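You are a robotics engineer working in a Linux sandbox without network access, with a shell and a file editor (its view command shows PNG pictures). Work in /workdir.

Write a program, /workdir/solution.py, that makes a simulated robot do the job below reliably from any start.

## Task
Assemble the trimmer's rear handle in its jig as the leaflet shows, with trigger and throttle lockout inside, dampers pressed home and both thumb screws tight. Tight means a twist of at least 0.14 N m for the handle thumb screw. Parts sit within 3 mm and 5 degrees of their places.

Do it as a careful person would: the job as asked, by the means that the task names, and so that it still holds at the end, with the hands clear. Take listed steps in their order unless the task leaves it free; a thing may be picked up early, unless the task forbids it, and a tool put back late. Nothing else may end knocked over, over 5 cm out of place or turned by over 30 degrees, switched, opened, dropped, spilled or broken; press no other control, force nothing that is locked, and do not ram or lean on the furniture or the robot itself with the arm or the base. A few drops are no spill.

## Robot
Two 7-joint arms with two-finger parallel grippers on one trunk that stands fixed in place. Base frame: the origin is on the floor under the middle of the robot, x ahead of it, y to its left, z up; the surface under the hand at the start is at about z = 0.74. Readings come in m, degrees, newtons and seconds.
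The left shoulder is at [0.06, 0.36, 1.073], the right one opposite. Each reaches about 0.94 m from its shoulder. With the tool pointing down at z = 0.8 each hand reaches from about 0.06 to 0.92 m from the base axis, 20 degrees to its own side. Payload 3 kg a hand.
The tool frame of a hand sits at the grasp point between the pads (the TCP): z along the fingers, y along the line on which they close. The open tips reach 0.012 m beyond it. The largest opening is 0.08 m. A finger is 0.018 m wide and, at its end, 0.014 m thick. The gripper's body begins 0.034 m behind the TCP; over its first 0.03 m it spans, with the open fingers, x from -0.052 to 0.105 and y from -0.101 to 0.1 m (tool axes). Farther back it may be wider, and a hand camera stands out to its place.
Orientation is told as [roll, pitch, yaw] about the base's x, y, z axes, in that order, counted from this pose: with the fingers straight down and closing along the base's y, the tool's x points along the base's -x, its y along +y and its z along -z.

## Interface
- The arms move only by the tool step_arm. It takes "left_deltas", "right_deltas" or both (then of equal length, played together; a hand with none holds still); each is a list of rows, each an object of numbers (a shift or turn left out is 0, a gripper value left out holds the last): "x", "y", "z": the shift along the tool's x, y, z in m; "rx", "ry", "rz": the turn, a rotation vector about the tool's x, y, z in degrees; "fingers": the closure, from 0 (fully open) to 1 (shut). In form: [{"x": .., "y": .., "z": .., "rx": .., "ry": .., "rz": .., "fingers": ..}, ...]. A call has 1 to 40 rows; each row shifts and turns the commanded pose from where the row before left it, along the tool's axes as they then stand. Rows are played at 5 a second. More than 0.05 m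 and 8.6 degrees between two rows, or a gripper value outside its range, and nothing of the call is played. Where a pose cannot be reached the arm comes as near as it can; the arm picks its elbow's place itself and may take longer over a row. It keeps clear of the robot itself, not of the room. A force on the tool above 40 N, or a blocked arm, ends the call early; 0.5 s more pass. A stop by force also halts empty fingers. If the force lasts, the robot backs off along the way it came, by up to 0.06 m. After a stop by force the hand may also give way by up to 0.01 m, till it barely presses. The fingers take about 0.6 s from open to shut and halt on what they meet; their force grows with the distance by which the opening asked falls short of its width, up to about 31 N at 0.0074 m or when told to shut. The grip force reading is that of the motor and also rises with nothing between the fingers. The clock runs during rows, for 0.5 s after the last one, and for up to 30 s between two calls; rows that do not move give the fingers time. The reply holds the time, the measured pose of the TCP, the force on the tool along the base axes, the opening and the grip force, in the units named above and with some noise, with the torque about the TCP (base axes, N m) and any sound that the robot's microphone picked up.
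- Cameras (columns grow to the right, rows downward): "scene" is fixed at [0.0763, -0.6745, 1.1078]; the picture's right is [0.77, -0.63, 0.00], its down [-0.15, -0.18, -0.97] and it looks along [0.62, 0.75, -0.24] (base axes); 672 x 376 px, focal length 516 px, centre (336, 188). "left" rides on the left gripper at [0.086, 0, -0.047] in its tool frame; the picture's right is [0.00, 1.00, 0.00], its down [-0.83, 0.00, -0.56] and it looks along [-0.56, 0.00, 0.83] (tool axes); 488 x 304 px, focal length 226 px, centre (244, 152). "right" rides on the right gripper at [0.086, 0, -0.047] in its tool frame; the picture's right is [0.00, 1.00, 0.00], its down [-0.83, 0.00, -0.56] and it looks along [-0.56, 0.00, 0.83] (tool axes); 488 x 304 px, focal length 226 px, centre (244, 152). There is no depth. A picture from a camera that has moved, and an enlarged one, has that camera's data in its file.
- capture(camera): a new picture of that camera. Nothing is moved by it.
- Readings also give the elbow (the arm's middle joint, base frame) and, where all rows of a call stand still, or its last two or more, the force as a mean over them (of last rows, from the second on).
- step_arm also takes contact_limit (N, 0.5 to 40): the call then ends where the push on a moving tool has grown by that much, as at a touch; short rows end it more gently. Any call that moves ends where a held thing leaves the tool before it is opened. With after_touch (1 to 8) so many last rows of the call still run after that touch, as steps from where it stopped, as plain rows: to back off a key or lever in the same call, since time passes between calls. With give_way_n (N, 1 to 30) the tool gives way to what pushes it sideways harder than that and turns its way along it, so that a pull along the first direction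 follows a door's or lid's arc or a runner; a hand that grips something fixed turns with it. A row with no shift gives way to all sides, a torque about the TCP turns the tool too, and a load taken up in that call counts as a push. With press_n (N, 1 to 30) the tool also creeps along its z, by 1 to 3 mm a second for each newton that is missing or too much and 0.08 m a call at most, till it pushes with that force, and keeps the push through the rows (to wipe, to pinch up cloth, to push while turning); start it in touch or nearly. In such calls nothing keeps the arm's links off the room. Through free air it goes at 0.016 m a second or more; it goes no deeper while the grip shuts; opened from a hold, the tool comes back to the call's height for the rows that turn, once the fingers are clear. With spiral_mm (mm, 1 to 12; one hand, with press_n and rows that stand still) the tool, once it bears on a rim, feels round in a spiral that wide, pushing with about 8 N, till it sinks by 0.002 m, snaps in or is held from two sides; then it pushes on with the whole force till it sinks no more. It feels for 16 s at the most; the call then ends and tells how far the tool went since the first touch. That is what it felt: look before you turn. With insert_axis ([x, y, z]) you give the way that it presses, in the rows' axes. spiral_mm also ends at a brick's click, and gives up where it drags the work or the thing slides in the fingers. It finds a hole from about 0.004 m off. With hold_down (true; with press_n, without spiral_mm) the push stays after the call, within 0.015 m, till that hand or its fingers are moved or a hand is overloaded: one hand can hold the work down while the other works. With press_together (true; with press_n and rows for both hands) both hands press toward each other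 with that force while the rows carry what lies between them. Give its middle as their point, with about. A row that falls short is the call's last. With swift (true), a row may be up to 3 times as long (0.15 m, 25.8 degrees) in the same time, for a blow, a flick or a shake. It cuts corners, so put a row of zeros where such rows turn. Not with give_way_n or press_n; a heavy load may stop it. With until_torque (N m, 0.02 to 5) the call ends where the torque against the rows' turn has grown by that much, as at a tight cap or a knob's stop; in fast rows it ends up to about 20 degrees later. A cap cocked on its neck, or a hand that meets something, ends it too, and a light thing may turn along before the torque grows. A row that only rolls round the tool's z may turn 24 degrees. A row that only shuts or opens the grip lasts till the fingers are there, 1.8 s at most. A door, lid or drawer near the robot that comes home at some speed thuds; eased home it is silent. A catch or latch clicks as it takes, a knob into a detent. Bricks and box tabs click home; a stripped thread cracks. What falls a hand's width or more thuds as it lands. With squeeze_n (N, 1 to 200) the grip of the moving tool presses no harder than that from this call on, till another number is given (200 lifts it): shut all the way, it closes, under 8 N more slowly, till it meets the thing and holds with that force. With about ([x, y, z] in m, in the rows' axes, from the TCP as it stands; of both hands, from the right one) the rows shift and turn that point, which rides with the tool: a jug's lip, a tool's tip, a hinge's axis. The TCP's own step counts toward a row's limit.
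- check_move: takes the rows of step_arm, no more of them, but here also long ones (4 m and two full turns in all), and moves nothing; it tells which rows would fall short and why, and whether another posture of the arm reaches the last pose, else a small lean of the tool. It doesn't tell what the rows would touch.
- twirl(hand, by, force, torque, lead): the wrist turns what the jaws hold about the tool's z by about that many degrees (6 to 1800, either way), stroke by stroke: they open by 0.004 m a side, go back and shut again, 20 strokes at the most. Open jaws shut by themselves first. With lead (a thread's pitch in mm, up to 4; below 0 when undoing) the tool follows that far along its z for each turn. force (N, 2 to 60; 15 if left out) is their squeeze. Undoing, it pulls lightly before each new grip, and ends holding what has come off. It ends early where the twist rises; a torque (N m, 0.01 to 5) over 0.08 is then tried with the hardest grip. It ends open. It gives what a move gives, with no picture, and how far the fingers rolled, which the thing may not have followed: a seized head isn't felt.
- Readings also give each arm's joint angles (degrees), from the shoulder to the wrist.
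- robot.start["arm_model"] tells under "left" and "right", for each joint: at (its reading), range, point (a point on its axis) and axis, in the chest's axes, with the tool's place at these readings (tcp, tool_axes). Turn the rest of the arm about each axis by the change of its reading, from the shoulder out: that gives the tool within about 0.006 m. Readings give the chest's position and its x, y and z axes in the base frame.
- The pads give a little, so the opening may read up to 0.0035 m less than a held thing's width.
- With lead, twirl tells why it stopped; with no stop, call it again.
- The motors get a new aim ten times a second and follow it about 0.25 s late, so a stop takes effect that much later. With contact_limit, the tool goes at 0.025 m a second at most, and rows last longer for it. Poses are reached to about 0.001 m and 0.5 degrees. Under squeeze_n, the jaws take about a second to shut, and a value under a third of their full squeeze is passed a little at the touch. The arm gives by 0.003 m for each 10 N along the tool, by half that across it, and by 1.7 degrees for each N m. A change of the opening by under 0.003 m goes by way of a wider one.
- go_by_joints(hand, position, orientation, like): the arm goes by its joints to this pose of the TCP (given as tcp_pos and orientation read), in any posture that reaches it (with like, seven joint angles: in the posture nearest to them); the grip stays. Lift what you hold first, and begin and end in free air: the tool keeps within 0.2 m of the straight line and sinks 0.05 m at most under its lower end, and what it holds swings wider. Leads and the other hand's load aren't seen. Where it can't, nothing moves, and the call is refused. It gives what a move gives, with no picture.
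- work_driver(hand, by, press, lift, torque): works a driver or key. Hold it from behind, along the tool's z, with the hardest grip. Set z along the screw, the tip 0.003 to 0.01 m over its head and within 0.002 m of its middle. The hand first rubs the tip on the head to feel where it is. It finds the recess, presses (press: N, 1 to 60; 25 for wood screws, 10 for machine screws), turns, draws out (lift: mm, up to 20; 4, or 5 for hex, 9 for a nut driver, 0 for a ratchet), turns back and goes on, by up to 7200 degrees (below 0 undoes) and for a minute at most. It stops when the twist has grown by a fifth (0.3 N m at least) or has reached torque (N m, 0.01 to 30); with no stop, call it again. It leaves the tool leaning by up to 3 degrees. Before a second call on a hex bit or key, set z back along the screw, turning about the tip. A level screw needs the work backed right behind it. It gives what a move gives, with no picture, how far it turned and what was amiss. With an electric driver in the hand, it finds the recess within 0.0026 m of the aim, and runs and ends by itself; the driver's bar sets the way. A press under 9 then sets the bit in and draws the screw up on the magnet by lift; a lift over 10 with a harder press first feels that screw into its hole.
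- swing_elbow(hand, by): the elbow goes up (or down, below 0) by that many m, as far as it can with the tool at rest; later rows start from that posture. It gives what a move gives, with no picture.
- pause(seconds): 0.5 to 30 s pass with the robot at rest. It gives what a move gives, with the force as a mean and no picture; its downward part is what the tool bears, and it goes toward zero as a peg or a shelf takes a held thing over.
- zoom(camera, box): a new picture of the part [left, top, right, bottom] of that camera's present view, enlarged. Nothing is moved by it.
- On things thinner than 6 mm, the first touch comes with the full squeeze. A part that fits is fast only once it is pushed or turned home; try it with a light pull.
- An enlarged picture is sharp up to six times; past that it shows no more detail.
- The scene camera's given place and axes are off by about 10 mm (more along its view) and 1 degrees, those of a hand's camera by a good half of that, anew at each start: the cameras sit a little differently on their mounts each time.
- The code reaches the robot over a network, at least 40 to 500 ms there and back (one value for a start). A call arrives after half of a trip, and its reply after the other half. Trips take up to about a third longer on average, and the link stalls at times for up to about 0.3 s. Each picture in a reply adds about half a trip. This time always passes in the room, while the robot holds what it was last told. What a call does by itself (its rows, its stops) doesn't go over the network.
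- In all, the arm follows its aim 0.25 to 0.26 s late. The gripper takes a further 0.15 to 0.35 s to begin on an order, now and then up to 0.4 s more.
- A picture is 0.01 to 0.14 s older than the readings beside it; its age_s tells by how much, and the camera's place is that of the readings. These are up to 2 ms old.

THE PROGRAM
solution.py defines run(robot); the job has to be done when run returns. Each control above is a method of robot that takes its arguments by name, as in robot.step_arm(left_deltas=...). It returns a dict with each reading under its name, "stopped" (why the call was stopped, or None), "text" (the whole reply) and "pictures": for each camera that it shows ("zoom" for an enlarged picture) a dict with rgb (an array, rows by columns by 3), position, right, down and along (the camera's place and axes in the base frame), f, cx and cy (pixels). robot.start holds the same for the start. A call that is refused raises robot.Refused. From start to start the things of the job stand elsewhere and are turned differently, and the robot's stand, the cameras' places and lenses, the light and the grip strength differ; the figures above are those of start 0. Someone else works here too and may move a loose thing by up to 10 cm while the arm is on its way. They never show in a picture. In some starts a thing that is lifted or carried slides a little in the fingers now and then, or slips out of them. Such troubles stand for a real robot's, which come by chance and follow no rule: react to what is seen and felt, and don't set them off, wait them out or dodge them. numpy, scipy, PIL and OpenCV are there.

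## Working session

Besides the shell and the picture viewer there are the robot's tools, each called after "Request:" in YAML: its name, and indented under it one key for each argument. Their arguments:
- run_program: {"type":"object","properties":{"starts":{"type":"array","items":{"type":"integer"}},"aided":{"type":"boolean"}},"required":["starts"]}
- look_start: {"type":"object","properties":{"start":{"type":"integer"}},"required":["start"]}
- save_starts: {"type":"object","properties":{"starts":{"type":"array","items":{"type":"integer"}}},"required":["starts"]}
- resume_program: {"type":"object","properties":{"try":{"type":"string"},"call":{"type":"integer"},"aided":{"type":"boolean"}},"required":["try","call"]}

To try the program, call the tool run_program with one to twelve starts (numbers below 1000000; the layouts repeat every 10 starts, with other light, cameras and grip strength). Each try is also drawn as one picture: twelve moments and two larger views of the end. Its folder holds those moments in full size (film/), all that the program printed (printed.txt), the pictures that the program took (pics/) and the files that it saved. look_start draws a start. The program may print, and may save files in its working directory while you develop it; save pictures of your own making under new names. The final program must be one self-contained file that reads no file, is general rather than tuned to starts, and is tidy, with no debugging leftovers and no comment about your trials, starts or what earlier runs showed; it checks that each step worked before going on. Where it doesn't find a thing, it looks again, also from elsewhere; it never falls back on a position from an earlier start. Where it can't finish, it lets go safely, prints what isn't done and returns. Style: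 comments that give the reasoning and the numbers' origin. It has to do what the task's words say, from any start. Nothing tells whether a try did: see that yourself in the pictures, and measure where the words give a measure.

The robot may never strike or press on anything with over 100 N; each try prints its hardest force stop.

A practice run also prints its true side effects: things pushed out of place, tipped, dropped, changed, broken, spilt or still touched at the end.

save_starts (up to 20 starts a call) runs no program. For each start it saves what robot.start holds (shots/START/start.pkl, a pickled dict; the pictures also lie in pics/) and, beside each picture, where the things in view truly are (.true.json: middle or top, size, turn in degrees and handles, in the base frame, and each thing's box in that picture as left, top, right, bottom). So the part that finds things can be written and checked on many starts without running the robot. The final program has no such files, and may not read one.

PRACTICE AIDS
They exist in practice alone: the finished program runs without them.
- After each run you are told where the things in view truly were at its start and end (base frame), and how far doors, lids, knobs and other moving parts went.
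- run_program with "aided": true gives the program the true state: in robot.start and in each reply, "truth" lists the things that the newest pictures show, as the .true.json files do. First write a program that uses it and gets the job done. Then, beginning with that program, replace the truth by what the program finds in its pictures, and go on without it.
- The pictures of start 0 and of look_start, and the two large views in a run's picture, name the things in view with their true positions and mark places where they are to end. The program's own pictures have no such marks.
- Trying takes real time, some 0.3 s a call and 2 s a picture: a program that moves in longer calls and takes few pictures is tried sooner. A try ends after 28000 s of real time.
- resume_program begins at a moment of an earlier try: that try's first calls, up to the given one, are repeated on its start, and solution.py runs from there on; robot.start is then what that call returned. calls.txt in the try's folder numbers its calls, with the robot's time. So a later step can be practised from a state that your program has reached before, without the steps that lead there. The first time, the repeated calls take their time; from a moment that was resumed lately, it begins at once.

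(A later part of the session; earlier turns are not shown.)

```bash
cd /workdir; cat src/d_arm.py src/e_plan.py
```

```text
# ---------------------------------------------------------------- moving

FINGERS_DOWN = np.diag([-1.0, 1.0, -1.0, 1.0])
TABLE = 740.0
CRUISE = TABLE + 100  # the TCP's least height on the way: what it holds then clears the bench's tallest things


def note(*things):
    print(*things)


class Trouble(Exception):
    """A step did not go as planned; the job decides whether to try it again."""


class Missing(Exception):
    """The job can't be finished."""


def hand(x, y, z, yaw=0.0, pitch=0.0):
    """A tool pose. A positive pitch raises the camera's side and points the fingers that way."""
    return frame(x, y, z, yaw, pitch) @ FINGERS_DOWN


def pitch_of(tool):
    return math.degrees(math.atan2(tool[2, 0], -tool[2, 2]))


class Link:
    """The robot and its latest reply."""

    def __init__(self, robot):
        self.robot, self.reply, self.heard = robot, robot.start, ""

    def call(self, control, **arguments):
        try:
            reply = getattr(self.robot, control)(**arguments)
        except self.robot.Refused as refusal:
            raise Trouble(f"{control} was refused: {refusal}") from refusal
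        self.heard += str(reply.get("heard") or "")
        if "time_s" in reply:  # a picture comes without readings
            self.reply = reply
        return reply


class Arm:
    def __init__(self, link, side):
        self.link, self.side = link, side
        self.sign = 1 if side == "left" else -1
        self.shoulder = np.array([60.0, 360.0 * self.sign, 1073.0])
        self.mount = np.eye(4)  # the true camera in the frame of the told one
        self.offset = np.zeros(3)  # the told camera places are shifted so far against the tool's readings
        self.calibrated, self.table_colour = False, None
        self.held_width = None  # the opening's reading while a part is held
        self.room = Heights(leaflet_from(915))  # until the bench is mapped: the nearest that the leaflet may stand

    def read(self, name):
        return self.link.reply[f"{self.side}_{name}"]

    @property
    def pose(self):
        pose = frame(*(1000 * np.array(self.read("tcp_pos"))))
        pose[:3, :3] = Rotation.from_euler("xyz", self.read("orientation"), degrees=True).as_matrix()
        return pose @ FINGERS_DOWN

    @property
    def opening(self):
        return 1000 * self.read("opening")

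    def stretch(self, tools):
        """The wrist's distance from the shoulder, 719 mm at the most by the arm's model: the wrist lies
        207 mm behind the TCP and 88 mm off the tool's axis."""
        axis = tools[..., :3, 2]
        flange = tools[..., :3, 3] - 207 * axis - self.shoulder
        along = (flange * axis).sum(-1)
        return np.hypot(np.linalg.norm(flange - along[..., None] * axis, axis=-1) - 88, along)

    def twist(self, tools):
        """The last joint's turn from the middle of its range, which ends 164 degrees either way."""
        bearing = np.arctan2(tools[..., 1, 3] - self.shoulder[1], tools[..., 0, 3] - self.shoulder[0])
        return wrap(np.degrees(np.arctan2(-tools[..., 0, 1], tools[..., 1, 1]) - bearing) + 45 * self.sign)

    def reaches(self, tools):
        return (self.stretch(tools) < 713) & (np.abs(self.twist(tools)) < 152)

    def rows(self, poses, step=45.0):
        """Rows that lead in straight lines from the present pose through these."""
        rows, now = [], self.pose
        for pose in poses:
            change = as_six(inv(now) @ pose)
            count = int(max(np.linalg.norm(change[:3]) / step, np.linalg.norm(change[3:]) / 8)) + 1
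            for k in range(count):
                shift = nudge(change * k / count)[:3, :3].T @ change[:3] / count / 1000
                rows.append(dict(zip(("x", "y", "z", "rx", "ry", "rz"), map(float, [*shift, *change[3:] / count]))))
            now = pose
        return rows

    def play(self, rows, **options):
        """Plays the rows; returns why they stopped early, or None."""
        for start in range(0, len(rows), 40):
            reply = self.link.call("step_arm", **{f"{self.side}_deltas": rows[start:start + 40]}, **options)
            if self.held_width and self.opening < min(self.held_width / 2, 6):
                self.held_width = None
                raise Trouble("the part has slipped out of the fingers")
            if reply["stopped"]:
                return reply["stopped"]
        return None

    def miss(self, pose):
        """How far the tool is from the pose: the shift along the base's axes, and the angle."""
        return pose[:3, 3] - self.pose[:3, 3], np.linalg.norm(as_six(inv(self.pose) @ pose)[3:])

    def move(self, *poses, opening=None, step=45.0):
        """Moves through free air."""
        for _ in range(3):
            rows = self.rows(poses, step) + [{"z": 0.0}]
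            if opening is not None:
                rows[0]["fingers"] = 1 - opening / 80
            stopped = self.play(rows)
            if stopped:
                raise Trouble(f"the {self.side} arm {stopped}")
            shift, angle = self.miss(poses[-1])
            if np.linalg.norm(shift) < 2.5 and angle < 1.5:
                return
            if np.linalg.norm(shift) > 25 or angle > 15:
                break
            poses = poses[-1:]
        raise Trouble(f"the {self.side} arm fell {np.linalg.norm(shift):.0f} mm and {angle:.0f} degrees short")

    def lower(self, goal, limit):
        """Straight down to the goal in short rows; returns whether a touch of that force ended it."""
        stopped = self.play(self.rows([goal], 2.0) + [{"z": 0.0}], contact_limit=limit)
        note('    lower', self.miss(goal)[0], self.read('ft_force'), stopped and stopped[:40], self.link.reply.get('heard'))
        return bool(stopped)

    def align(self, pose, within, point=(0, 0, 0), tries=12):
        """Brings a point of the tool over its place. The joints stick and slip by about a millimetre,
        but the readings are ten times finer, so part of the miss is made up until it is small."""
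        for _ in range(tries):
            shift, angle = self.miss(pose)
            if np.linalg.norm((carry(pose, point) - carry(self.pose, point))[:2]) < within \
                    and abs(shift[2]) < 1 and angle < 0.7:
                return
            self.play(self.rows([self.pose @ nudge(0.6 * as_six(inv(self.pose) @ pose))]))

    def route(self, goal, load=None):
        """Poses up, across and down to the goal. The turn goes the way the last joint allows, and the
        way is drawn in where it would leave the reach or swing the load (points in the tool's frame)
        out toward the leaflet."""
        start = self.pose
        height = max(start[2, 3], goal[2, 3], CRUISE)
        bearings = [math.degrees(math.atan2(*(pose[:2, 3] - self.shoulder[:2])[::-1])) for pose in (start, goal)]
        turn = self.twist(goal) - self.twist(start) + bearings[1] - bearings[0]
        lean = pitch_of(goal) - pitch_of(start)
        distance = np.linalg.norm(goal[:2, 3] - start[:2, 3])
        if distance < 15 and abs(turn) < 10 and abs(lean) < 5:
            return [goal]
        poses = [raised(start, min(CRUISE, height) - start[2, 3])] if start[2, 3] < CRUISE - 5 else []
        low, high = max(start[2, 3], CRUISE), max(goal[2, 3], CRUISE)
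        count = int(max(distance / 42, math.hypot(turn, lean) / 7.5)) + 1
        for share in np.arange(1, count + 1) / count:
            x, y = start[:2, 3] + share * (goal[:2, 3] - start[:2, 3])
            pose = hand(x, y, low + share * (high - low), yaw_of(start) + share * turn, pitch_of(start) + share * lean)
            if load is not None:
                limit = max(carry(start, load)[:, 0].max(), carry(goal, load)[:, 0].max())
                pose[0, 3] -= max(0.0, carry(pose, load)[:, 0].max() - max(limit, 930))
            while self.stretch(pose) > 714 or pose[0, 3] > 700 and not self.room.clears(pose, 80, 10):
                pose[:2, 3] += 0.005 * (self.shoulder[:2] - pose[:2, 3])
            poses.append(pose)
        return poses + [goal]

    def travel(self, goal, load=None, opening=None):
        """With a load the arm goes at half its pace."""
        self.move(*self.route(goal, load), opening=opening, step=45.0 if load is None else 22.5)

    def viewpoint(self, point, turn, pitch, distance):
        """The reachable pose that looks at the point most nearly as asked. turn counts from the arm's
        bearing toward its own side; at 180 the camera is between the hand and the robot."""
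        yaw = math.degrees(math.atan2(point[1] - self.shoulder[1], point[0] - self.shoulder[0])) - self.sign * turn
        options = [(abs(more) / 25 + abs(p - pitch) / 12 + (d - distance) / 60, eye_on(point, yaw + more, p, d))
                   for more in range(-90, 91, 15) for p in range(-20, 56, 6) for d in distance + np.arange(0, 181, 30)]
        for _, pose in sorted(options, key=first):
            if self.reaches(pose) and self.stretch(pose) < 705 and pose[2, 3] > CRUISE and self.room.clears(pose, 80, 15):
                return pose
        raise Trouble(f"the {self.side} camera can't be turned on {np.round(point)}")

    def park(self):
        """Out of the other arm's way and out of the light."""
        goal = hand(430, 470 * self.sign, 940, yaw_of(self.pose))
        goal = hand(*goal[:3, 3], yaw_of(goal) + np.clip(self.twist(goal), -120, 120) - self.twist(goal))
        if np.linalg.norm(self.miss(goal)[0]) > 20:
            self.travel(goal)

    def set_opening(self, opening, **options):
        self.play([{"fingers": float(np.clip(1 - opening / 80, 0, 1))}], **options)

    def look_wide(self):
        return View(self, [(left, top, left + 244, top + 152) for top in (0, 152) for left in (0, 244)])

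    def look(self, points, margin=6.0):
        """A picture enlarged as far as these points, with a margin in mm, still fit into it."""
        told = self.link.robot.start["pictures"][self.side]
        camera = self.pose @ CAMERA @ self.mount
        seen = carry(inv(camera), points)
        pixels = Lens((304, 488), told["f"], (244, 152)).pixels(seen).clip(0, (488, 304))
        low, high = pixels.min(0), pixels.max(0)
        need = (high - low + 2 * margin * told["f"] / np.median(seen[:, 2])) / (61, 38)
        size = np.clip(np.ceil(need.max()), 1, 8) * np.array([61, 38])
        corner = np.round((low + high - size) / 2).clip(0, (488, 304) - size)
        return View(self, [(*corner, *corner + size)])


def eye_on(point, yaw, pitch, distance):
    """The tool pose whose camera looks straight at the point from that distance."""
    turned = hand(0, 0, 0, yaw, pitch)
    return frame(*(point - carry(turned @ CAMERA, (0, 0, distance)))) @ turned


# ---------------------------------------------------------------- planning

PLAYS = (4.0, 3.0, 2.0, 1.0)  # room between each open finger and the part: as much of it as there is space for


class Heights:
    """How high things stand over each square millimetre of the bench."""
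    CORNER, SHAPE = np.array([400, -750]), (750, 1400)

    def __init__(self, grid=None):
        self.grid = np.zeros(self.SHAPE, np.float32) if grid is None else grid.copy()

    def stamp(self, solid, pose):
        corners = carry(pose, solid.vertices)
        cells = np.round(16 * (corners[:, :2] - self.CORNER)).astype(np.int32)[:, ::-1]
        layer = np.zeros_like(self.grid)
        upward = [solid.faces[k] for k in np.flatnonzero(solid.normals @ pose[2, :3] > 1e-6)]
        for face in sorted(upward, key=lambda face: corners[face, 2].max()):
            cv2.fillPoly(layer, [cells[face]], float(corners[face, 2].max()), shift=4)
        np.maximum(self.grid, layer, out=self.grid)
        return self

    def at(self, points):
        cells = np.round(points[..., :2] - self.CORNER).astype(int).clip(0, np.array(self.SHAPE) - 1)
        return self.grid[cells[..., 0], cells[..., 1]]

    def in_sight(self, points, eye):
        """Which points the eye sees over everything."""
        way = (eye - points) / (eye[2] - points[:, 2:])
        along = points[:, None] + np.arange(1.5, 30)[:, None] * way[:, None]
        return (along[..., 2] > self.at(along)).all(1)

    def clears(self, tools, opening, margin=0.8):
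        """For each tool pose, whether the hand stays over everything."""
        points = underside(opening, margin) @ tools[..., :3, :3].swapaxes(-1, -2) + tools[..., None, :3, 3]
        return (points[..., 2] - self.at(points) > 0.75).all(-1)

    def widest(self, tool, width):
        """The opening that leaves the most play round a part of that width."""
        return next((width + 2 * play for play in PLAYS if self.clears(tool, width + 2 * play)), width + 2 * PLAYS[-1])


def leaflet_from(foot):
    """The heights of a leaflet whose foot is at that x (one, or one for each y); it leans away by 28 degrees."""
    x = Heights.CORNER[0] + np.arange(Heights.SHAPE[0], dtype=np.float32)[:, None]
    return TABLE + np.maximum(1.88 * (x - foot * np.ones(Heights.SHAPE[1], np.float32)), 0)


@functools.cache
def underside(opening, margin):
    """Points on the hand's lower faces, in the tool's frame, widened by the margin (measured in pictures)."""
    def patch(x0, x1, y0, y1, z, spacing):
        xs, ys = (np.linspace(a - margin, b + margin, int(abs(b - a) / spacing) + 2) for a, b in ((x0, x1), (y0, y1)))
        return np.array([(x, y, z) for x in xs for y in ys])

    inner = opening / 2
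    finger = np.vstack([patch(-5.5 + margin, 5.5 - margin, inner, inner + 14, 12, 3),  # its corners are rounded
                        patch(-9, 9, inner, inner + 14, 9.5, 3), patch(-10, 10, inner, inner + 24, -12, 6)])
    return np.vstack([finger, finger * (1, -1, 1), patch(-22, 22, -101, 101, -31, 11), patch(-52, -22, -30, 30, -41, 10),
                      patch(80, 97, -13, 13, -48, 9), patch(110, 110, -13, 13, -66, 9)])


class Grips:
    """Ways to take a part: tool poses in the part's frame, with widths, styles and costs. Grips of one
    style differ only in the side from which they come."""

    def __init__(self, entries):
        self.entries = entries
        self.tools, self.widths, self.styles, self.costs = map(np.array, zip(*entries))

    def costs_at(self, pose, heights, arms, least=PLAYS[-1]):
        """The cost of each grip for each arm with the part at that pose; infinite where it can't be."""
        tools = pose @ self.tools
        lean, roll = np.degrees(np.arccos(-tools[:, 2, 2].clip(-1, 1))), np.degrees(np.arcsin(tools[:, 2, 1].clip(-1, 1)))
        costs = np.array([np.where(arm.reaches(tools) & (lean < 62) & (np.abs(roll) < 16),
                                   (np.maximum(arm.stretch(tools) - 685, 0) / 14) ** 2 + (lean / 21) ** 2 + (roll / 8) ** 2
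                                   + np.maximum(np.abs(arm.twist(tools)) - 125, 0) / 25, np.inf) for arm in arms])
        for width in np.unique(self.widths):
            some = np.flatnonzero((self.widths == width) & np.isfinite(costs).any(0))
            for play, margin, cost in ((4, 5, 1.5), (4, 0.8, 1.5), (2, 0.8, 3), (2 * least, 0, 4), (least, 0, np.inf)):
                some = some[~heights.clears(tools[some], width + 2 * play, margin)]
                costs[:, some] += cost
        return costs


@functools.cache
def upright_grips(kind):
    """Grips from above. The tool may lean about the line on which the fingers close, which adds up to
    80 mm to its reach."""
    entries, stand = [], frame(700, 0, TABLE)
    own = Heights().stamp(kind.solid, stand)
    for style, (pitch, tips) in enumerate(itertools.product(range(-12, 37, 6), kind.tips)):
        for (x, y, direction, width, cost), flip in itertools.product(kind.grips, (-90, 90)):
            tool = hand(0, 0, 0, direction + flip, pitch)
            lift = tips - carry(tool, underside(0, 0)[underside(0, 0)[:, 2] > 0])[:, 2].min()
            depth = kind.solid.height - lift - carry(tool, (0, 0, 12))[2]  # how much of the pads' length holds
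            tool = frame(*((x, y) - carry(tool, (0, 0, 12 - min(depth, 16) / 2))[:2]), lift) @ tool
            if depth > 3.8 and own.clears(stand @ tool, width + 2 * PLAYS[2], 0):
                entries.append((tool, width, style, cost + 0.3 * (pitch < 0) + (6 / depth) ** 2))
    return Grips(entries)


@functools.cache
def toppled_grips(kind):
    """The same pinches with the tool at any angle about their line, for a part that lies or leans."""
    levels = np.arange(kind.solid.middle[2], kind.solid.height - 2.9, 3)
    ways = itertools.product(kind.grips, (-90, 90), range(-132, 133, 6), levels, (2, 5.5, 8.5))
    return Grips([(hand(x, y, z, direction + flip, pitch) @ frame(z=-depth), width, style,
                   cost + (depth / 6) ** 2 + (z - levels[0]) / 4)
                  for style, ((x, y, direction, width, cost), flip, pitch, z, depth) in enumerate(ways)])


Transfer = collections.namedtuple("Transfer", "cost arm grip width goal")


def best_transfer(grips, arms, taking, goal, leaving, any_yaw=False):
    """The cheapest arm and grip, given their costs where the part is taken and where it is left."""
    last = np.tile(np.arange(len(grips.costs)), (len(arms), 1))
    if any_yaw:  # the part may be left by any grip of the same style
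        for style in np.unique(grips.styles):
            same = np.flatnonzero(grips.styles == style)
            last[:, same] = same[leaving[:, same].argmin(1)][:, None]
    total = taking + np.take_along_axis(leaving, last, 1) + grips.costs
    a, g = np.unravel_index(total.argmin(), total.shape)
    return Transfer(total[a, g], arms[a], grips.tools[g], grips.widths[g],
                    goal @ grips.tools[last[a, g]] @ inv(grips.tools[g]))
```

```bash
cd /workdir; cat src/f_bench.py
```

```text
# ---------------------------------------------------------------- the bench and what lies on it

def wall_top(points):
    """Which silhouette points of the lower shell lie on its wall's top, away from gaps and shadows."""
    return (points[:, 2] > WALL - 0.1) & ~in_gap(points)


class Part:
    """A part, and where it was last seen or held. A lost one is no longer there."""

    def __init__(self, kind, pose, lost=False):
        self.kind, self.pose, self.lost = kind, pose, lost
        self.seat = None  # in the jig's frame, once it is there
        self.failed = []  # tool poses at which it couldn't be gripped

    @property
    def points(self):
        return carry(self.pose, np.vstack([self.kind.solid.vertices, (0, 0, 0)]))

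    @property
    def upright(self):
        return lean_of(self.pose) < 6

    @property
    def middle(self):
        return carry(self.pose, self.kind.solid.middle)


class Bench:
    # Where each camera looks straight down, so that the views together cover all that the arms reach.
    SCAN = {"right": [(680, -420), (820, -280), (680, -120)], "left": [(680, 310), (820, 170), (680, 40)]}

    def __init__(self, arms):
        self.arms, self.jig, self.parts = arms, None, []
        self.views, self.footprints = [], Heights()
        self.others = self.bare = None

    @property
    def table(self):
        return self.jig[2, 3] - BOARD

    def use(self, arm):
        for other in self.arms:
            if other is not arm:
                other.park()

    def arms_by_distance(self, point):
        return sorted(self.arms, key=lambda arm: np.linalg.norm(arm.shoulder - point))

    def scan(self, shift=0):
        """Wide views straight down on the whole bench."""
        views = []
        for arm in reversed(self.arms):
            self.use(arm)
            own = []
            for x, y in self.SCAN[arm.side]:
                arm.travel(eye_on(np.array([x - abs(shift), y + shift, TABLE]), 180, 34, 330), opening=80)
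                own.append(arm.look_wide())
            if arm.table_colour is None:
                # Bare table is most of what lies in front of the robot.
                spots = np.array([(x, y, TABLE) for x in range(600, 930, 5) for y in range(-450, 200, 5)])
                arm.table_colour = np.median(np.vstack([
                    sample(View.joined(view.tiles), view.project(spots))[view.contains(view.project(spots)), :2]
                    for view in own]), 0)
            views += own
        return views

    @staticmethod
    def find_jig(views):
        """The two shells have one outline; the lower one has the brass nuts."""
        rings = np.vstack([np.c_[circle(4.5, x, y), np.full(32, WALL)] for x, y in INSERTS])
        found = []
        for view in views:
            for score, pose in detect(LOWER_SHELL, view, TABLE + BOARD):
                pose, _ = refine(LOWER_SHELL, [view], pose, 10, (8, 8, 1, 0.01, 0.01, 8))
                brass = np.nan_to_num(sample(view.likeness("brass"), view.project(carry(pose, rings)))).mean()
                note('jig?', score, brass, as_six(pose))
                if brass > 0.5:
                    found.append((score + brass, pose))
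        if not found:
            raise Trouble("the lower shell isn't seen")
        return max(found, key=first)[1]

    def calibrate(self, arm, jig):
        """Looks at both ends of the lower shell from several sides, and fits the camera's mount and the
        jig's pose at once. The first arm to do so fixes the jig's pose."""
        self.use(arm)
        corners = carry(jig, LOWER_SHELL.solid.vertices)
        views = []
        for end, turn, pitch in ((1, 180, 34), (-1, 170, 10), (1, 130, 4), (-1, 70, 10), (1, 10, 4), (-1, -50, 16)):
            point = carry(jig, (-5 + 65 * end, -5, WALL))
            arm.travel(arm.viewpoint(point, turn, pitch, 190), opening=80)
            views.append(arm.look(corners[np.linalg.norm(corners - point, axis=1) < 110], 0))
        arm.offset = np.mean([view.offset for view in views], 0)

        def solve(jig, mount, reach, height):
            def in_cameras(x):
                return [inv(view.nominal @ mount @ nudge(x[:6])) @ jig @ frame(*x[6:]) for view in views]

            # The task gives the mount's error as some 6 mm and 0.6 degrees.
            x, share = fit(LOWER_SHELL, views, in_cameras, (6, 6, 8, 1, 1, 1, 10, 10, height, 3), reach, wall_top)
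            note('calibrated', arm.side, as_six(mount @ nudge(x[:6])), as_six(jig @ frame(*x[6:])), share)
            if share < 0.6:
                raise Trouble("the lower shell doesn't fit its pictures")
            return jig @ frame(*x[6:]), mount @ nudge(x[:6])

        jig, mount = solve(jig, np.eye(4), 20, 3)
        if self.jig is None:
            self.jig, arm.mount = solve(self.touch_board(arm, jig), mount, 4, 0.05)
        else:
            _, arm.mount = solve(self.jig, mount, 4, 0.05)
        arm.calibrated = True

    @staticmethod
    def touch_board(arm, jig):
        """Pictures from above hardly tell a higher board from a lower camera; a touch through the shell's
        window does. Returns the jig's pose at the height that was felt."""
        touch = min((hand(*carry(jig, (0, -12, 12)), yaw_of(jig) + turn) for turn in (90, -90)),
                    key=lambda pose: abs(arm.twist(pose)))
        arm.travel(raised(touch, 10), opening=0)
        if not arm.lower(raised(touch, -10), 2):
            raise Trouble("the jig's board isn't felt")
        rise = carry(arm.pose, (0, 0, 12))[2] - jig[2, 3]
        arm.move(raised(arm.pose, 60))
        return raised(jig, rise)

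    def survey(self, shift):
        """Finds the jig, calibrates the cameras on it, and finds the parts."""
        views = self.scan(shift)
        jig = self.find_jig(views)
        for arm in self.arms_by_distance(jig[:3, 3]):
            if not arm.calibrated:
                self.calibrate(arm, jig if self.jig is None else self.jig)
        # Of two parts that look alike the larger or plainer one comes first, and can't be found twice.
        for kind in (UPPER_SHELL, LOCKOUT, TRIGGER, SWITCH, GUIDE, DAMPER, SCREW, SPRING):
            count = sum(kind is other for other, _ in STEPS)
            found = self.candidates(kind, views)[:count]
            self.parts += [Part(kind, pose) for pose in found]
            self.parts += [Part(kind, self.jig, lost=True) for _ in range(count - len(found))]
        self.map_bench(views)

    def search(self, part):
        """Finds a lost part: round where it last was, then all over the bench."""
        kind, last = part.kind, part.pose
        point = np.r_[part.middle[:2], self.table]
        arm = self.arms_by_distance(point)[0]

        def nearby():
            self.use(arm)
            for turn, pitch in ((180, 34), (70, 10)):
                arm.travel(arm.viewpoint(point, turn, pitch, 240), opening=80)
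                yield arm.look_wide()

        tried = []
        for look in (nearby, self.scan, lambda: self.scan(50)):
            views = list(look())
            level = eased(last, kind.solid.middle, 180)
            fallen = raised(level, self.heights().at(carry(level, kind.solid.vertices)).max() - level[2, 3])
            for guess in self.candidates(kind, views)[:2] + self.strays(kind, views) + [fallen]:
                middle = carry(guess, kind.solid.middle)
                if all(np.linalg.norm(middle - other) > 6 for other in tried):
                    tried.append(middle)
                    if self.locate(part, guess):
                        self.map_bench(views)
                        return
        raise Missing(f"the {kind.name} is nowhere to be seen")

    def strays(self, kind, views):
        """Poses at the places where the views agree on a patch of the part's colour, a little over the
        bare table or the jig, that no known part explains."""
        heights = self.heights()
        spots = np.mgrid[480:1000:2.5, -700:600:2.5].transpose(1, 2, 0)
        spots = np.dstack([spots, heights.at(spots)])[Heights(self.bare).at(spots) > 0]
        spots = spots[:, None] + np.array([5, 9, 13, 18, 24, 30])[:, None] * (0, 0, 1)
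        seen = []
        for view in views:
            scale = view.scale(view.on_level(view.centre, self.table))
            likeness = view.likeness(kind.colour, scale)
            for part in self.parts:
                if not part.lost:
                    likeness[part.kind.solid.mask(view, inv(view.camera) @ part.pose) > 0] = 0
            likeness = np.where(view.fingers(), np.nan, cv2.GaussianBlur(np.nan_to_num(likeness), (0, 0), 4 * scale))
            seen.append(np.vstack([sample(likeness, view.project(some), np.nan) for some in np.array_split(spots, 4)]))
        seen = np.array(seen)
        scores = (np.nansum(seen, 0) / np.maximum(np.isfinite(seen).sum(0), 2) + np.nan_to_num(np.fmin.reduce(seen))) / 2
        poses = []
        while scores.max() > 0.25 and len(poses) < 3:
            spot = spots[np.unravel_index(scores.argmax(), scores.shape)]
            note('  stray', spot, scores.max())
            scores[np.linalg.norm(spots[:, 0, :2] - spot[:2], axis=1) < kind.solid.radius + 12] = 0
            poses.append(frame(*spot - kind.solid.middle))
        return poses if kind is not UPPER_SHELL else []

    def look_round(self, arm, point, radius, sides=((180, 34), (140, 0), (30, 0))):
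        """Close views of a place: straight down, and aslant from two sides."""
        self.use(arm)
        corners, views = point + radius * np.vstack([np.eye(3), -np.eye(3)]), []
        for turn, pitch in sides:
            arm.travel(arm.viewpoint(point, turn, pitch, 160 + radius / 2), opening=80)
            views.append(arm.look(corners))
        return views

    def locate(self, part, guess):
        """Looks closely whether the part is near the guess, and how it lies."""
        kind, point = part.kind, carry(guess, part.kind.solid.middle)
        views = self.look_round(self.arms_by_distance(point)[0], point, kind.solid.radius + 8)
        score, pose = recognise(kind, views, guess, self.heights(part))
        note('  located', kind.name, score, carry(pose, kind.solid.middle), 'lean', lean_of(pose), 'yaw', yaw_of(pose))
        if score < 0.45:
            return False
        if kind.reversible and pose[2, 2] < 0:
            pose = pose @ flip(kind)
        if kind.round:  # its spin can't be seen; choose the one that leaves its y axis level
            level = frame(yaw=math.degrees(math.atan2(pose[1, 2], pose[0, 2])), pitch=lean_of(pose))
            pose = about(pose, kind.solid.middle, level @ inv(frame(*-pose[:3, 3]) @ pose))
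        part.pose, part.lost = pose, False
        if part.upright:
            part.pose = eased(pose, kind.solid.middle, 180)
            if abs(part.pose[2, 3] - self.table) < 3:
                part.pose[2, 3] = self.table
        return True

    def candidates(self, kind, views):
        """Poses in which the views show a further part of this kind on the table, the likeliest first."""
        found = []
        for view in views:
            explained = JIG.mask(view, inv(view.camera) @ self.jig)
            for part in self.parts:
                if not part.lost:
                    explained |= part.kind.solid.mask(view, inv(view.camera) @ part.pose)
            for score, pose in detect(kind, view, self.table):
                if explained[kind.solid.mask(view, inv(view.camera) @ pose) > 0].mean() < 0.4:
                    found.append((score, pose, view))
        found.sort(key=lambda item: -item[0])
        places = []
        while found:
            score, pose, view = found[0]
            middle, close = carry(pose, kind.solid.middle), 6 + 0.3 * kind.solid.radius
            near = [np.linalg.norm(carry(other, kind.solid.middle) - middle) < close for _, other, _ in found]
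            found = [item for item, same in zip(found, near) if not same]
            if self.on_bare_table(kind, pose, view):
                if kind is not SPRING:
                    pose = refine(kind, [view], pose, 4, (3, 3, 0.01, 0.01, 0.01, 6))[0]
                places.append((score + 0.1 * min(sum(near) - 1, 2), pose))
        places.sort(key=lambda place: -place[0])
        note(kind.name, [(round(float(s), 2), *p[:2, 3].round().astype(int).tolist(), round(yaw_of(p))) for s, p in places[:4]])
        return [pose for score, pose in places if score > (0.75 if kind is SPRING else 0.5)]

    @staticmethod
    def on_bare_table(kind, pose, view):
        """Whether there is table round the part, as there isn't round the leaflet's drawings."""
        size = view.scale(pose[:3, 3])
        distance = cv2.distanceTransform(1 - kind.solid.mask(view, inv(view.camera) @ pose), cv2.DIST_L2, 3)
        around = (distance > 5 * size) & (distance < 15 * size) & ~view.fingers()
        a, b, _ = view.colours()
        return around.any() and (np.hypot(a, b)[around] < 0.15).mean() > 0.3

    def map_bench(self, views):
        """Notes where the table is bare, and how high the things that aren't parts may stand."""
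        self.views += views
        cells = np.stack(np.meshgrid(*[np.arange(0, n, 2.0) for n in Heights.SHAPE], indexing="ij"), -1)
        spots = np.dstack([cells + Heights.CORNER + 0.5, np.full(cells.shape[:2], self.table + 3)])
        strange = []
        for view in self.views:
            a, b, light = view.colours()
            picture = np.where(view.fingers(), np.nan, np.maximum(np.hypot(a, b) / 0.13, -light / 0.9))
            strange.append(sample(picture.astype(np.float32), view.project(spots), np.nan))
        strange = np.fmin.reduce(strange)  # table seen from one side is table
        self.footprints.stamp(JIG, self.jig)
        for part in self.parts:
            if not part.lost:
                self.footprints.stamp(part.kind.solid, part.pose)
        known = cv2.dilate(self.footprints.grid[::2, ::2], np.ones((9, 9))) > 0
        taken = cv2.morphologyEx(((strange > 1) & ~known).astype(np.uint8), cv2.MORPH_OPEN, np.ones((2, 2)))
        taken = cv2.morphologyEx(taken, cv2.MORPH_CLOSE, np.ones((9, 9))) > 0
        x = spots[..., 0]
        on_bench = carry(inv(self.jig), spots)[..., 1] > -FRONT
        bare = ~taken & (np.isfinite(strange) | known) & on_bench
        # Behind the last bare spot of each strip stands the leaflet.
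        back = np.maximum(np.where(bare, x, 0).max(0), self.jig[0, 3] + 120)
        heights = np.zeros(x.shape)
        count, labels = cv2.connectedComponents((taken & on_bench & (x < back)).astype(np.uint8))
        for thing in (labels == label for label in range(1, count)):
            size = sorted(cv2.minAreaRect(2 * np.argwhere(thing).astype(np.float32))[1])
            heights[thing] = BLOCK[2] if np.allclose(size, BLOCK[:2], atol=14) else TALLEST
        heights, self.bare = (np.kron(grid, np.ones((2, 2))).astype(np.float32) for grid in (self.table + heights, bare))
        self.others = np.maximum(heights, leaflet_from(back.repeat(2)), dtype=np.float32)
        for arm in self.arms:
            arm.room = Heights(self.others)

    def heights(self, without=None):
        heights = Heights(self.others).stamp(JIG, self.jig)
        for part in self.parts:
            if part is not without and not part.lost:
                heights.stamp(part.kind.solid, part.pose)
        return heights

    def rests(self, part, heights):
        """Upright poses at a few spots, well apart, with bare table all round for the part and the fingers."""
        solid = part.kind.solid
        free = ((self.bare > 0) & (heights.grid < self.table + 1)).astype(np.uint8)
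        room = Heights(cv2.distanceTransform(free, cv2.DIST_L2, 5))
        spots = np.mgrid[560:860:10, -450:400:10].reshape(2, -1).T
        spots = spots[room.at(spots) > min(solid.radius + 25, 65)]
        # Near the robot, and on the way from the part to the jig.
        order = (spots[:, 0] + 0.3 * np.linalg.norm(spots - part.middle[:2], axis=1)
                 + 0.5 * np.linalg.norm(spots - self.jig[:2, 3], axis=1)).argsort()
        chosen = []
        for spot in spots[order]:
            if all(np.linalg.norm(spot - other) > 55 for other in chosen):
                chosen.append(spot)
        poses = [frame(*spot, self.table, yaw_of(self.jig) + yaw) @ frame(*-solid.middle[:2])
                 for spot in chosen[:12] for yaw in range(0, 360, 30)]
        return [pose for pose in poses if room.at(carry(pose, solid.vertices)).min() >= 12]

    def look_at_jig(self, arm):
        """Looks down on the jig. The lower shell has a millimetre of play in it, so it is measured anew."""
        self.use(arm)
        arm.travel(arm.viewpoint(carry(self.jig, (0, 0, WALL)), 180, 34, 180), opening=80)
        view = arm.look(carry(self.jig, LOWER_SHELL.solid.vertices))
        pose, share = refine(LOWER_SHELL, [view], self.jig, 3, (2, 2, 0.01, 0.01, 0.01, 1), trusted=wall_top,
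                             heights=self.heights())
        note('  shell', as_six(pose), share, 'change', as_six(inv(self.jig) @ pose))
        if share > 0.5:
            self.jig = pose
```

```bash
cd /workdir; cat src/g_job.py; cat dev/drop.py; cat dev/build.sh dev/mk_drop.sh
```

```text
# ---------------------------------------------------------------- the job

HOVER = 60.0  # from this far over a grip the camera sees the part clear of the open fingers
TRIES = 8  # transfers for one step


class Hold:
    """A part in the fingers: its pose in the tool's frame, and a picture of it there."""

    def __init__(self, arm, part, width, pose, view):
        self.arm, self.part, self.width, self.pose, self.view = arm, part, width, pose, view

    def tool_for(self, goal):
        return goal @ inv(self.pose)

    def check(self):
        """Looks whether the part has slid in the fingers, and if so where to. Returns whether it has."""
        kind, view = self.part.kind, View(self.arm, self.view.boxes)
        shift, same, best = slide(kind, self.view, view, self.pose)
        pose, share = refine(kind, [view], view.tool @ self.pose, 4, (2, 0.5, 2, 2, 6, 2), view.tool)
        note('  hold', shift, same, best, 'fit', as_six(inv(view.tool) @ pose @ inv(self.pose)), share, self.arm.opening)
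        if same > 0.2 and (np.linalg.norm(shift) < 0.4 or best - same < 0.08):
            return False
        note('  SLID')
        if share < 0.25:
            raise Trouble(f"the {kind.name} isn't seen as it was in the fingers")
        self.pose, self.view = inv(view.tool) @ pose, view
        return True


class Job:
    def __init__(self, robot):
        self.link = Link(robot)
        self.arms = [Arm(self.link, "right"), Arm(self.link, "left")]
        self.bench, self.hold, self.done = Bench(self.arms), None, 0

    # -------- choosing how to move a part

    def taking(self, part, pose, grips, heights):
        """The grips' costs at the part. A grip that has failed counts as bad, and of equal ones that which
        a hand is already over comes first."""
        costs, tools = grips.costs_at(pose, heights, self.arms), pose @ grips.tools
        for row, arm in zip(costs, self.arms):
            row += np.abs(arm.twist(tools) - arm.twist(arm.pose)) / 400
            row += 0.6 * (np.linalg.norm(tools[:, :3] - raised(arm.pose, -HOVER)[:3], axis=(1, 2)) > 20)
        for failed in part.failed:
            costs += 6 * (np.linalg.norm((tools - failed)[:, :3] * (20, 20, 20, 1), axis=(1, 2)) < 10)
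        return costs

    def plan(self, part, seat):
        """The part's next transfer, and whether it ends at the seat."""
        heights = self.bench.heights(part)
        # At the seat the fingers stay over the lower shell's wall.
        walled = Heights(heights.grid).stamp(LOWER_SHELL.solid, self.bench.jig)
        transfer, direct = (self.plan_upright if part.upright else self.plan_righting)(part, seat, heights, walled)
        if not np.isfinite(transfer.cost):
            raise Trouble(f"there is no way to take the {part.kind.name}")
        best = transfer; note('plan', part.kind.name, best.arm.side, 'direct' if direct else f'via {best.goal[:2, 3].round()}', 'cost', best.cost,
             'pitch', pitch_of(part.pose @ best.grip), pitch_of(best.goal @ best.grip), 'yaw', yaw_of(best.grip), 'grip', best.grip[:3, 3], 'stretch', best.arm.stretch(part.pose @ best.grip),
             best.arm.stretch(best.goal @ best.grip))
        return transfer, direct

    def plan_upright(self, part, seat, heights, walled):
        """Straight to the seat where one grip serves at both ends, else to a free spot from which one does."""
        kind, arms, grips = part.kind, self.arms, upright_grips(part.kind)
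        taking, seating = self.taking(part, part.pose, grips, heights), grips.costs_at(seat, walled, arms, 0.5)
        best, direct = best_transfer(grips, arms, taking, seat, seating, kind.any_yaw), True
        detour = 5.0 if kind is not SCREW else 15.0  # a screw stands badly on its tip
        if best.cost > detour + 3:
            for rest in self.bench.rests(part, heights)[::12 if kind.any_yaw else 1]:
                there = grips.costs_at(rest, heights, arms)
                away = best_transfer(grips, arms, taking, rest, there, kind.any_yaw)
                cost = detour + away.cost + best_transfer(grips, arms, there, seat, seating, kind.any_yaw).cost
                if cost < best.cost - 0.2:
                    best, direct = away._replace(cost=cost), False
        return best, direct

    def plan_righting(self, part, seat, heights, walled):
        """A part that lies or leans is taken with the tool tipped one way, and left on the table with it
        tipped the other way. The hand's body allows 78 degrees of that; the last 18 the part falls by
        itself, since even the spring only topples from 30 on. A screw goes straight to its hole."""
        kind, direct = part.kind, part.kind is SCREW
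        goals = [seat @ frame(yaw=yaw) for yaw in range(0, 360, 15)] if direct else self.bench.rests(part, heights)
        best = Transfer(np.inf, *[None] * 4)
        for turned in [np.eye(4)] + [flip(kind)] * (kind.reversible and lean_of(part.pose) > 70):
            pose = eased(part.pose @ turned, kind.solid.middle, 0 if direct else 18)
            grips = toppled_grips(kind)
            taking = self.taking(part, pose, grips, heights)
            some = np.flatnonzero(np.isfinite(taking).any(0))
            if not len(some):
                continue
            grips, ease = Grips([grips.entries[k] for k in some]), inv(pose) @ part.pose
            for goal in goals:
                transfer = best_transfer(grips, self.arms, taking[:, some], goal, grips.costs_at(goal, walled, self.arms))
                if transfer.cost < best.cost - 0.2:
                    best = transfer._replace(grip=inv(ease) @ transfer.grip, goal=goal @ ease)
        return best, direct

    # -------- taking a part

    @staticmethod
    def confirm(part, pose, fits):
        if not fits:
            part.lost = True
            raise Trouble(f"the {part.kind.name} isn't where it was")
        part.pose = pose

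    def measure(self, part, views, reach, least):
        """Fits the part's place and yaw to close views."""
        turn = 0.01 if part.kind.round and part.upright else 10
        pose, share = refine(part.kind, views, part.pose, reach, (5, 5, 0.2, 0.01, 0.01, turn),
                             heights=self.bench.heights(part))
        note('  measured', part.kind.name, len(views), as_six(pose), 'change', pose[:3, 3] - part.pose[:3, 3], share)
        self.confirm(part, pose, share > least)

    def measure_spring(self, arm, part):
        """Looks straight down the spring's bore, from two sides, to see which way its legs point."""
        views = self.bench.look_round(arm, carry(part.pose, (0, 0, 18)), 8, ((180, 34), (90, 34)))
        pose, share = refine(BORE, views, part.pose, 3, (3, 3, 0.3, 0.01, 0.01, 0.01))
        self.confirm(part, turn_spring(views, pose), share > 0.5)
        note('  spring', as_six(part.pose), share, [round(yaw_of(turn_spring([v], refine(BORE, [v], pose, 1, (1, 1, 0.01, 0.01, 0.01, 0.01))[0])), 1) for v in views])

    def approach(self, part, seat):
        """Goes over the part and looks, until the plan holds for where the part really is."""
        if part.kind is SPRING and part.upright:
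            self.measure_spring(self.bench.arms_by_distance(part.middle)[0], part)
        view = None
        for _ in range(6):
            transfer, direct = self.plan(part, seat)
            arm, over = transfer.arm, raised(part.pose @ transfer.grip, HOVER)
            shift, angle = arm.miss(over)
            if view and view.arm is arm and np.linalg.norm(shift) < 15 and angle < 15:
                return transfer, direct, view
            self.bench.use(arm)
            arm.travel(over, opening=80)
            view = arm.look(part.points, 12)
            self.measure(part, [view], 6, 0.35)
        raise Trouble(f"the {part.kind.name} can't be approached")

    def take(self, part, transfer, view):
        """Grips the part, and sees how it sits in the fingers."""
        arm, kind = transfer.arm, part.kind
        pick = part.pose @ transfer.grip
        part.failed.append(pick)
        above = raised(pick, part.points[:, 2].max() + 19 - pick[2, 3])
        arm.move(above, opening=self.bench.heights(part).widest(pick, transfer.width))
        arm.align(above, 1.0, (0, 0, 12), 4)
        if arm.lower(pick, 4) and arm.miss(pick)[0][2] < -1.5:
            raise Trouble(f"the fingers met something over the {kind.name}")
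        self.measure(part, [view, arm.look(part.points)], 2, 0.1)
        arm.align(part.pose @ transfer.grip, 0.8, (0, 0, 12), 4)
        arm.set_opening(0)
        arm.play([{"z": 0.0}])
        note('  shut', arm.opening, arm.read('grasp_force'), arm.read('ft_force'))
        if not -4.5 < arm.opening - transfer.width < 3:
            raise Trouble(f"the fingers closed to {arm.opening:.0f} mm on the {kind.name}")
        view = arm.look(part.points)
        turn = 0.01 if kind.round and part.upright else 4
        pose, share = refine(kind, [view], part.pose, 3, (1, 2, 0.1, 0.5, 0.5, turn), heights=self.bench.heights(part))
        note('  in hand', as_six(inv(transfer.grip @ inv(view.tool) @ pose)), share)
        arm.held_width, part.seat, part.failed = arm.opening, None, []
        self.hold = Hold(arm, part, transfer.width, inv(view.tool) @ pose, view)

    # -------- leaving a part

    def bring(self, goal, height):
        """Lifts the held part clear and carries it to that height over the goal."""
        hold = self.hold
        hold.arm.move(raised(hold.arm.pose, 24), step=6)
        hold.arm.travel(raised(hold.tool_for(goal), height + 15), carry(hold.pose, hold.part.kind.solid.vertices))
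        hold.check()

    def release(self, arm, opening):
        """Takes the push off (the arm gives 0.3 mm for each newton), opens a little and rises."""
        push = arm.read("ft_force")[2]
        if push > 3:
            arm.play(arm.rows([raised(arm.pose, 0.3 * (push - 1))]))
        arm.held_width = self.hold = None
        arm.set_opening(opening)
        arm.move(raised(arm.pose, 20), step=10)
        arm.move(raised(arm.pose, HOVER - 20), opening=80)

    def let_go(self, goal):
        arm, part = self.hold.arm, self.hold.part
        part.pose = goal
        self.release(arm, self.bench.heights(part).widest(arm.pose, self.hold.width))

    def set_down(self, rest):
        self.bring(rest, 15)
        arm, goal = self.hold.arm, self.hold.tool_for(rest)
        arm.move(raised(goal, 8))
        arm.align(raised(goal, 8), 1.5, tries=3)
        arm.lower(raised(goal, -6), 3)
        part = self.hold.part
        self.let_go(rest)
        part.lost = not part.upright  # it has yet to be seen how it fell

    def press(self, arm, force, **options):
        arm.play([{"z": 0.0}] * 10, press_n=force, insert_axis=[float(v) for v in -arm.pose[2, :3]], **options)
        note('    pressed', force, options, arm.read('ft_force'), self.link.reply.get('heard'), (self.link.reply['stopped'] or '')[28:130])

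    def insert(self, seat):
        """Lowers the held part onto its pin or into its pocket, feeling for it if it doesn't go in."""
        hold, arm, kind = self.hold, self.hold.arm, self.hold.part.kind

        def gap():
            return -arm.miss(hold.tool_for(seat))[0][2]

        self.bring(seat, kind.entry + 3)
        self.link.heard = ""
        for spiral in (3, 4, 6):
            for _ in range(3):
                over = raised(hold.tool_for(seat), kind.entry + 3)
                arm.move(over)
                arm.align(over, 0.45, hold.pose[:3, 3], 8)
                if not hold.check():
                    break
            note('  aligned', carry(over, hold.pose[:3, 3]) - carry(arm.pose, hold.pose[:3, 3]), arm.miss(over)[1])
            arm.lower(raised(hold.tool_for(seat), -2), 5)
            if gap() > kind.entry - 4:
                self.press(arm, 12, spiral_mm=spiral)
            elif gap() > 1.5:
                self.press(arm, 12)
            hold.check()
            note('  gap', gap(), arm.miss(hold.tool_for(seat))[0])
            if gap() < (2 if kind is not DAMPER else 4):
                self.let_go(seat)
                return
            arm.move(raised(arm.pose, kind.entry + 3 - gap()), step=6)
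        raise Trouble(f"the {kind.name} doesn't go in")

    def sits(self, arm, part, seat, views):
        """Whether the part is seen in its seat, well within the 3 mm and 5 degrees allowed. A view
        straight down is added to the given ones, which are aslant and tell its height."""
        kind, seat = part.kind, self.bench.jig @ seat
        if kind is SPRING:
            self.measure_spring(arm, part)
        else:
            views = views + self.bench.look_round(arm, part.middle, kind.solid.radius, [(180, 34)])
            pose, share = refine(kind, views, part.pose, 4, (3, 3, 3, 2, 2, 0.01 if kind.round else 6),
                                 heights=self.bench.heights(part))
            note('  share', share)
            self.confirm(part, pose, share > 0.35)
        shift = part.middle - carry(seat, kind.solid.middle)
        angle = lean_of(part.pose) if kind.any_yaw else np.linalg.norm(as_six(inv(seat) @ part.pose)[3:])
        note('  sits', kind.name, shift, angle, as_six(inv(seat) @ part.pose)[3:], 'time', self.link.reply['time_s'])
        return np.linalg.norm(shift) < 2.5 and angle < 4

    def grip_in_place(self, part):
        """The arm and the upright tool pose for the highest grip on a part in the jig."""
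        grips = upright_grips(part.kind)
        costs = grips.costs_at(part.pose, self.bench.heights(part), self.arms, 0.5)
        costs[:, (np.abs(grips.tools[:, 2, 0]) > 0.01) | (grips.tools[:, 2, 3] < part.kind.tips[-1] + 11)] = np.inf
        a, g = np.unravel_index(costs.argmin(), costs.shape)
        self.bench.use(self.arms[a])
        return self.arms[a], part.pose @ grips.tools[g]

    def feel_top(self, part, force=None):
        """Sets the shut fingertips on the part, and perhaps presses; returns how much lower than thought it is."""
        arm, touch = self.grip_in_place(part)
        touch[2, 3] = part.points[:, 2].max() + 12
        arm.travel(raised(touch, 12), opening=0)
        arm.lower(raised(touch, -10), 2)
        if force:
            self.press(arm, force)
        sunk = arm.miss(touch)[0][2] - 0.3 * arm.read("ft_force")[2] * bool(force)
        note('  top sunk', sunk)
        arm.move(raised(touch, 30))
        return sunk

    def tighten(self, screw):
        """Turns the screw in until the twist has risen. 0.2 N m leaves room over the 0.14 asked for the
        wrist's noise. The thread takes six turns of 1 mm, so the knob must then be felt that much lower."""
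        arm, pick = self.grip_in_place(screw)
        arm.travel(raised(pick, 20), opening=32)
        arm.align(raised(pick, 20), 0.5)
        arm.lower(pick, 4)
        for _ in range(6):
            reply = self.link.call("twirl", hand=arm.side, by=1800, force=15, torque=0.2, lead=1.0)
            note('  twirl', arm.miss(pick)[0], reply['stopped'], reply.get('fingers rolled'), reply.get('heard'), arm.opening)
            if reply["stopped"]:
                break
        self.release(arm, 32)
        return "torque asked" in (reply["stopped"] or "") and self.feel_top(screw) > 3.5

    # -------- the steps

    def finish(self, arm, part, seat, views):
        """For a part at its seat: what is left of its step, and whether the step has worked."""
        part.seat = seat
        if part.kind is SCREW:
            return self.tighten(part)
        if part.kind is not UPPER_SHELL:
            self.bench.look_at_jig(arm)
        if not self.sits(arm, part, seat, views):
            return False
        if part.kind is DAMPER and "snap" not in self.link.heard:
            part.pose = self.bench.jig @ seat
            return self.feel_top(part, 25) > -1 or "snap" in self.link.heard
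        return True

    def attempt(self, part, seat):
        """One transfer of the part; returns whether that has finished its step."""
        bench, kind, place = self.bench, part.kind, self.bench.jig @ seat

        def at_seat():
            return np.linalg.norm(part.pose[:2, 3] - place[:2, 3]) < 4 and part.upright

        if part.lost and kind is SCREW and at_seat():
            # Its knob is as grey as the shell, so feel whether it has dropped into its hole.
            part.pose = place
            part.lost = not -2 < self.feel_top(part) < 8
            if not part.lost:
                return self.finish(None, part, seat, [])
        if part.lost:
            bench.search(part)
            if at_seat() and part.pose[2, 3] < place[2, 3] + 3:
                arm = bench.arms_by_distance(part.middle)[0]
                return self.finish(arm, part, seat, bench.look_round(arm, part.middle, kind.solid.radius, [(140, 0)]))
        transfer, direct, view = self.approach(part, place)
        self.take(part, transfer, view)
        if not direct:
            self.set_down(transfer.goal)
            return False
        self.insert(transfer.goal)
        return self.finish(transfer.arm, part, seat, [transfer.arm.look(part.points)])

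    def recover(self):
        """After trouble: puts down what is still held, and lifts the hands clear."""
        hold = self.hold
        if hold:
            arm, part = hold.arm, hold.part
            part.pose = arm.pose @ hold.pose
            if arm.held_width:
                heights, rise = self.bench.heights(part), self.bench.table - part.points[:, 2].min()
                for spot in self.bench.rests(part, heights)[::12]:
                    rest = frame(*(carry(spot, part.kind.solid.middle) - part.middle)[:2], rise) @ part.pose
                    if arm.stretch(hold.tool_for(rest)) < 705 and heights.clears(raised(hold.tool_for(rest), 3), 50, 5):
                        return self.set_down(rest)
                raise Trouble(f"there is no room to put the {part.kind.name} down")
            self.hold, part.lost = None, True
        for arm in self.arms:
            if arm.pose[2, 3] < CRUISE - 5:
                if arm.read("grasp_force") > 5:
                    arm.set_opening(arm.opening + 7)
                arm.move(raised(arm.pose, CRUISE - arm.pose[2, 3]), step=15)

    def persist(self, action, tries):
        """Repeats the action, which is told the number of the try, until it reports success."""
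        for number in range(tries):
            try:
                self.recover()
                if action(number):
                    return
            except Trouble as trouble:
                print(f"Trying again: {trouble}.")
                note('TROUBLE', trouble)
        raise Missing(f"{tries} tries have failed")

    def assemble(self):
        bench = self.bench
        self.persist(lambda number: bench.survey(30 * number) or True, 3)
        for kind, seat in STEPS:
            part = min((part for part in bench.parts if part.kind is kind and part.seat is None),
                       key=lambda part: (part.lost, np.linalg.norm(part.middle - (bench.jig @ seat)[:3, 3])))
            self.persist(lambda _: self.attempt(part, seat), TRIES)
            self.done += 1


def run(robot):
    job = Job(robot)
    try:
        job.assemble()
        print("The handle is assembled and both thumb screws are tight.")
    except Missing as reason:
        print(f"Stopped: {reason}. Not done: {', '.join(kind.name for kind, _ in STEPS[job.done:])}.")
    job.recover()
    for arm in job.arms:
        arm.park()


# ---- development only: lets parts fall on purpose, to practise the recovery
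import random as _rnd
_bring=Job.bring; _DROPS={}
def bring(self,goal,height):
    hold=self.hold; kind=hold.part.kind; arm=hold.arm
    rng=_rnd.Random(int(1e4*self.link.robot.start['left_tcp_pos'][0])+len(_DROPS))
    if id(hold.part) not in _DROPS and kind.name in _KINDS:
        _DROPS[id(hold.part)]=1
        mode=rng.choice(_MODES)
        arm.move(raised(arm.pose,24),step=6)
        load=carry(hold.pose,kind.solid.vertices)
        if mode=='lie':
            rest=self.bench.rests(hold.part,self.bench.heights(hold.part))[0]
            p=pitch_of(arm.pose)
            arm.travel(hand(*rest[:2,3],TABLE+(48 if kind is not SCREW else 55),yaw_of(arm.pose),p+55 if p<15 else p-50),load)
            rows=[{'fingers':0.4}]
        elif mode=='way':
            rows=arm.rows(arm.route(raised(hold.tool_for(goal),height+15),load),22.5)
            k=rng.randrange(2,len(rows)); arm.play(rows[:max(0,k-39)]); rows=rows[max(0,k-39):k+1]; rows[-2]['fingers']=0.2
        else:
            arm.travel(frame(rng.uniform(-8,8),rng.uniform(-8,8),height+rng.uniform(0,15))@hold.tool_for(goal),load); rows=[{'fingers':0.4}]
        arm.play(rows); note('DROPPED',kind.name,mode); arm.play([{'fingers':1.0},{'z':0.}])
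    _bring(self,goal,height)
Job.bring=bring
#!/bin/sh
cd /workdir; cat src/[a-z]_*.py > solution.py
for f in "$@"; do cat dev/$f.py >> solution.py; done
python3 -m py_compile solution.py && wc -l solution.py
#!/bin/sh
# mk_drop.sh "kinds" "modes"
/workdir/dev/build.sh rec drop; echo "_KINDS='$1'.split(','); _MODES='$2'.split(',')" >> /workdir/solution.py
```

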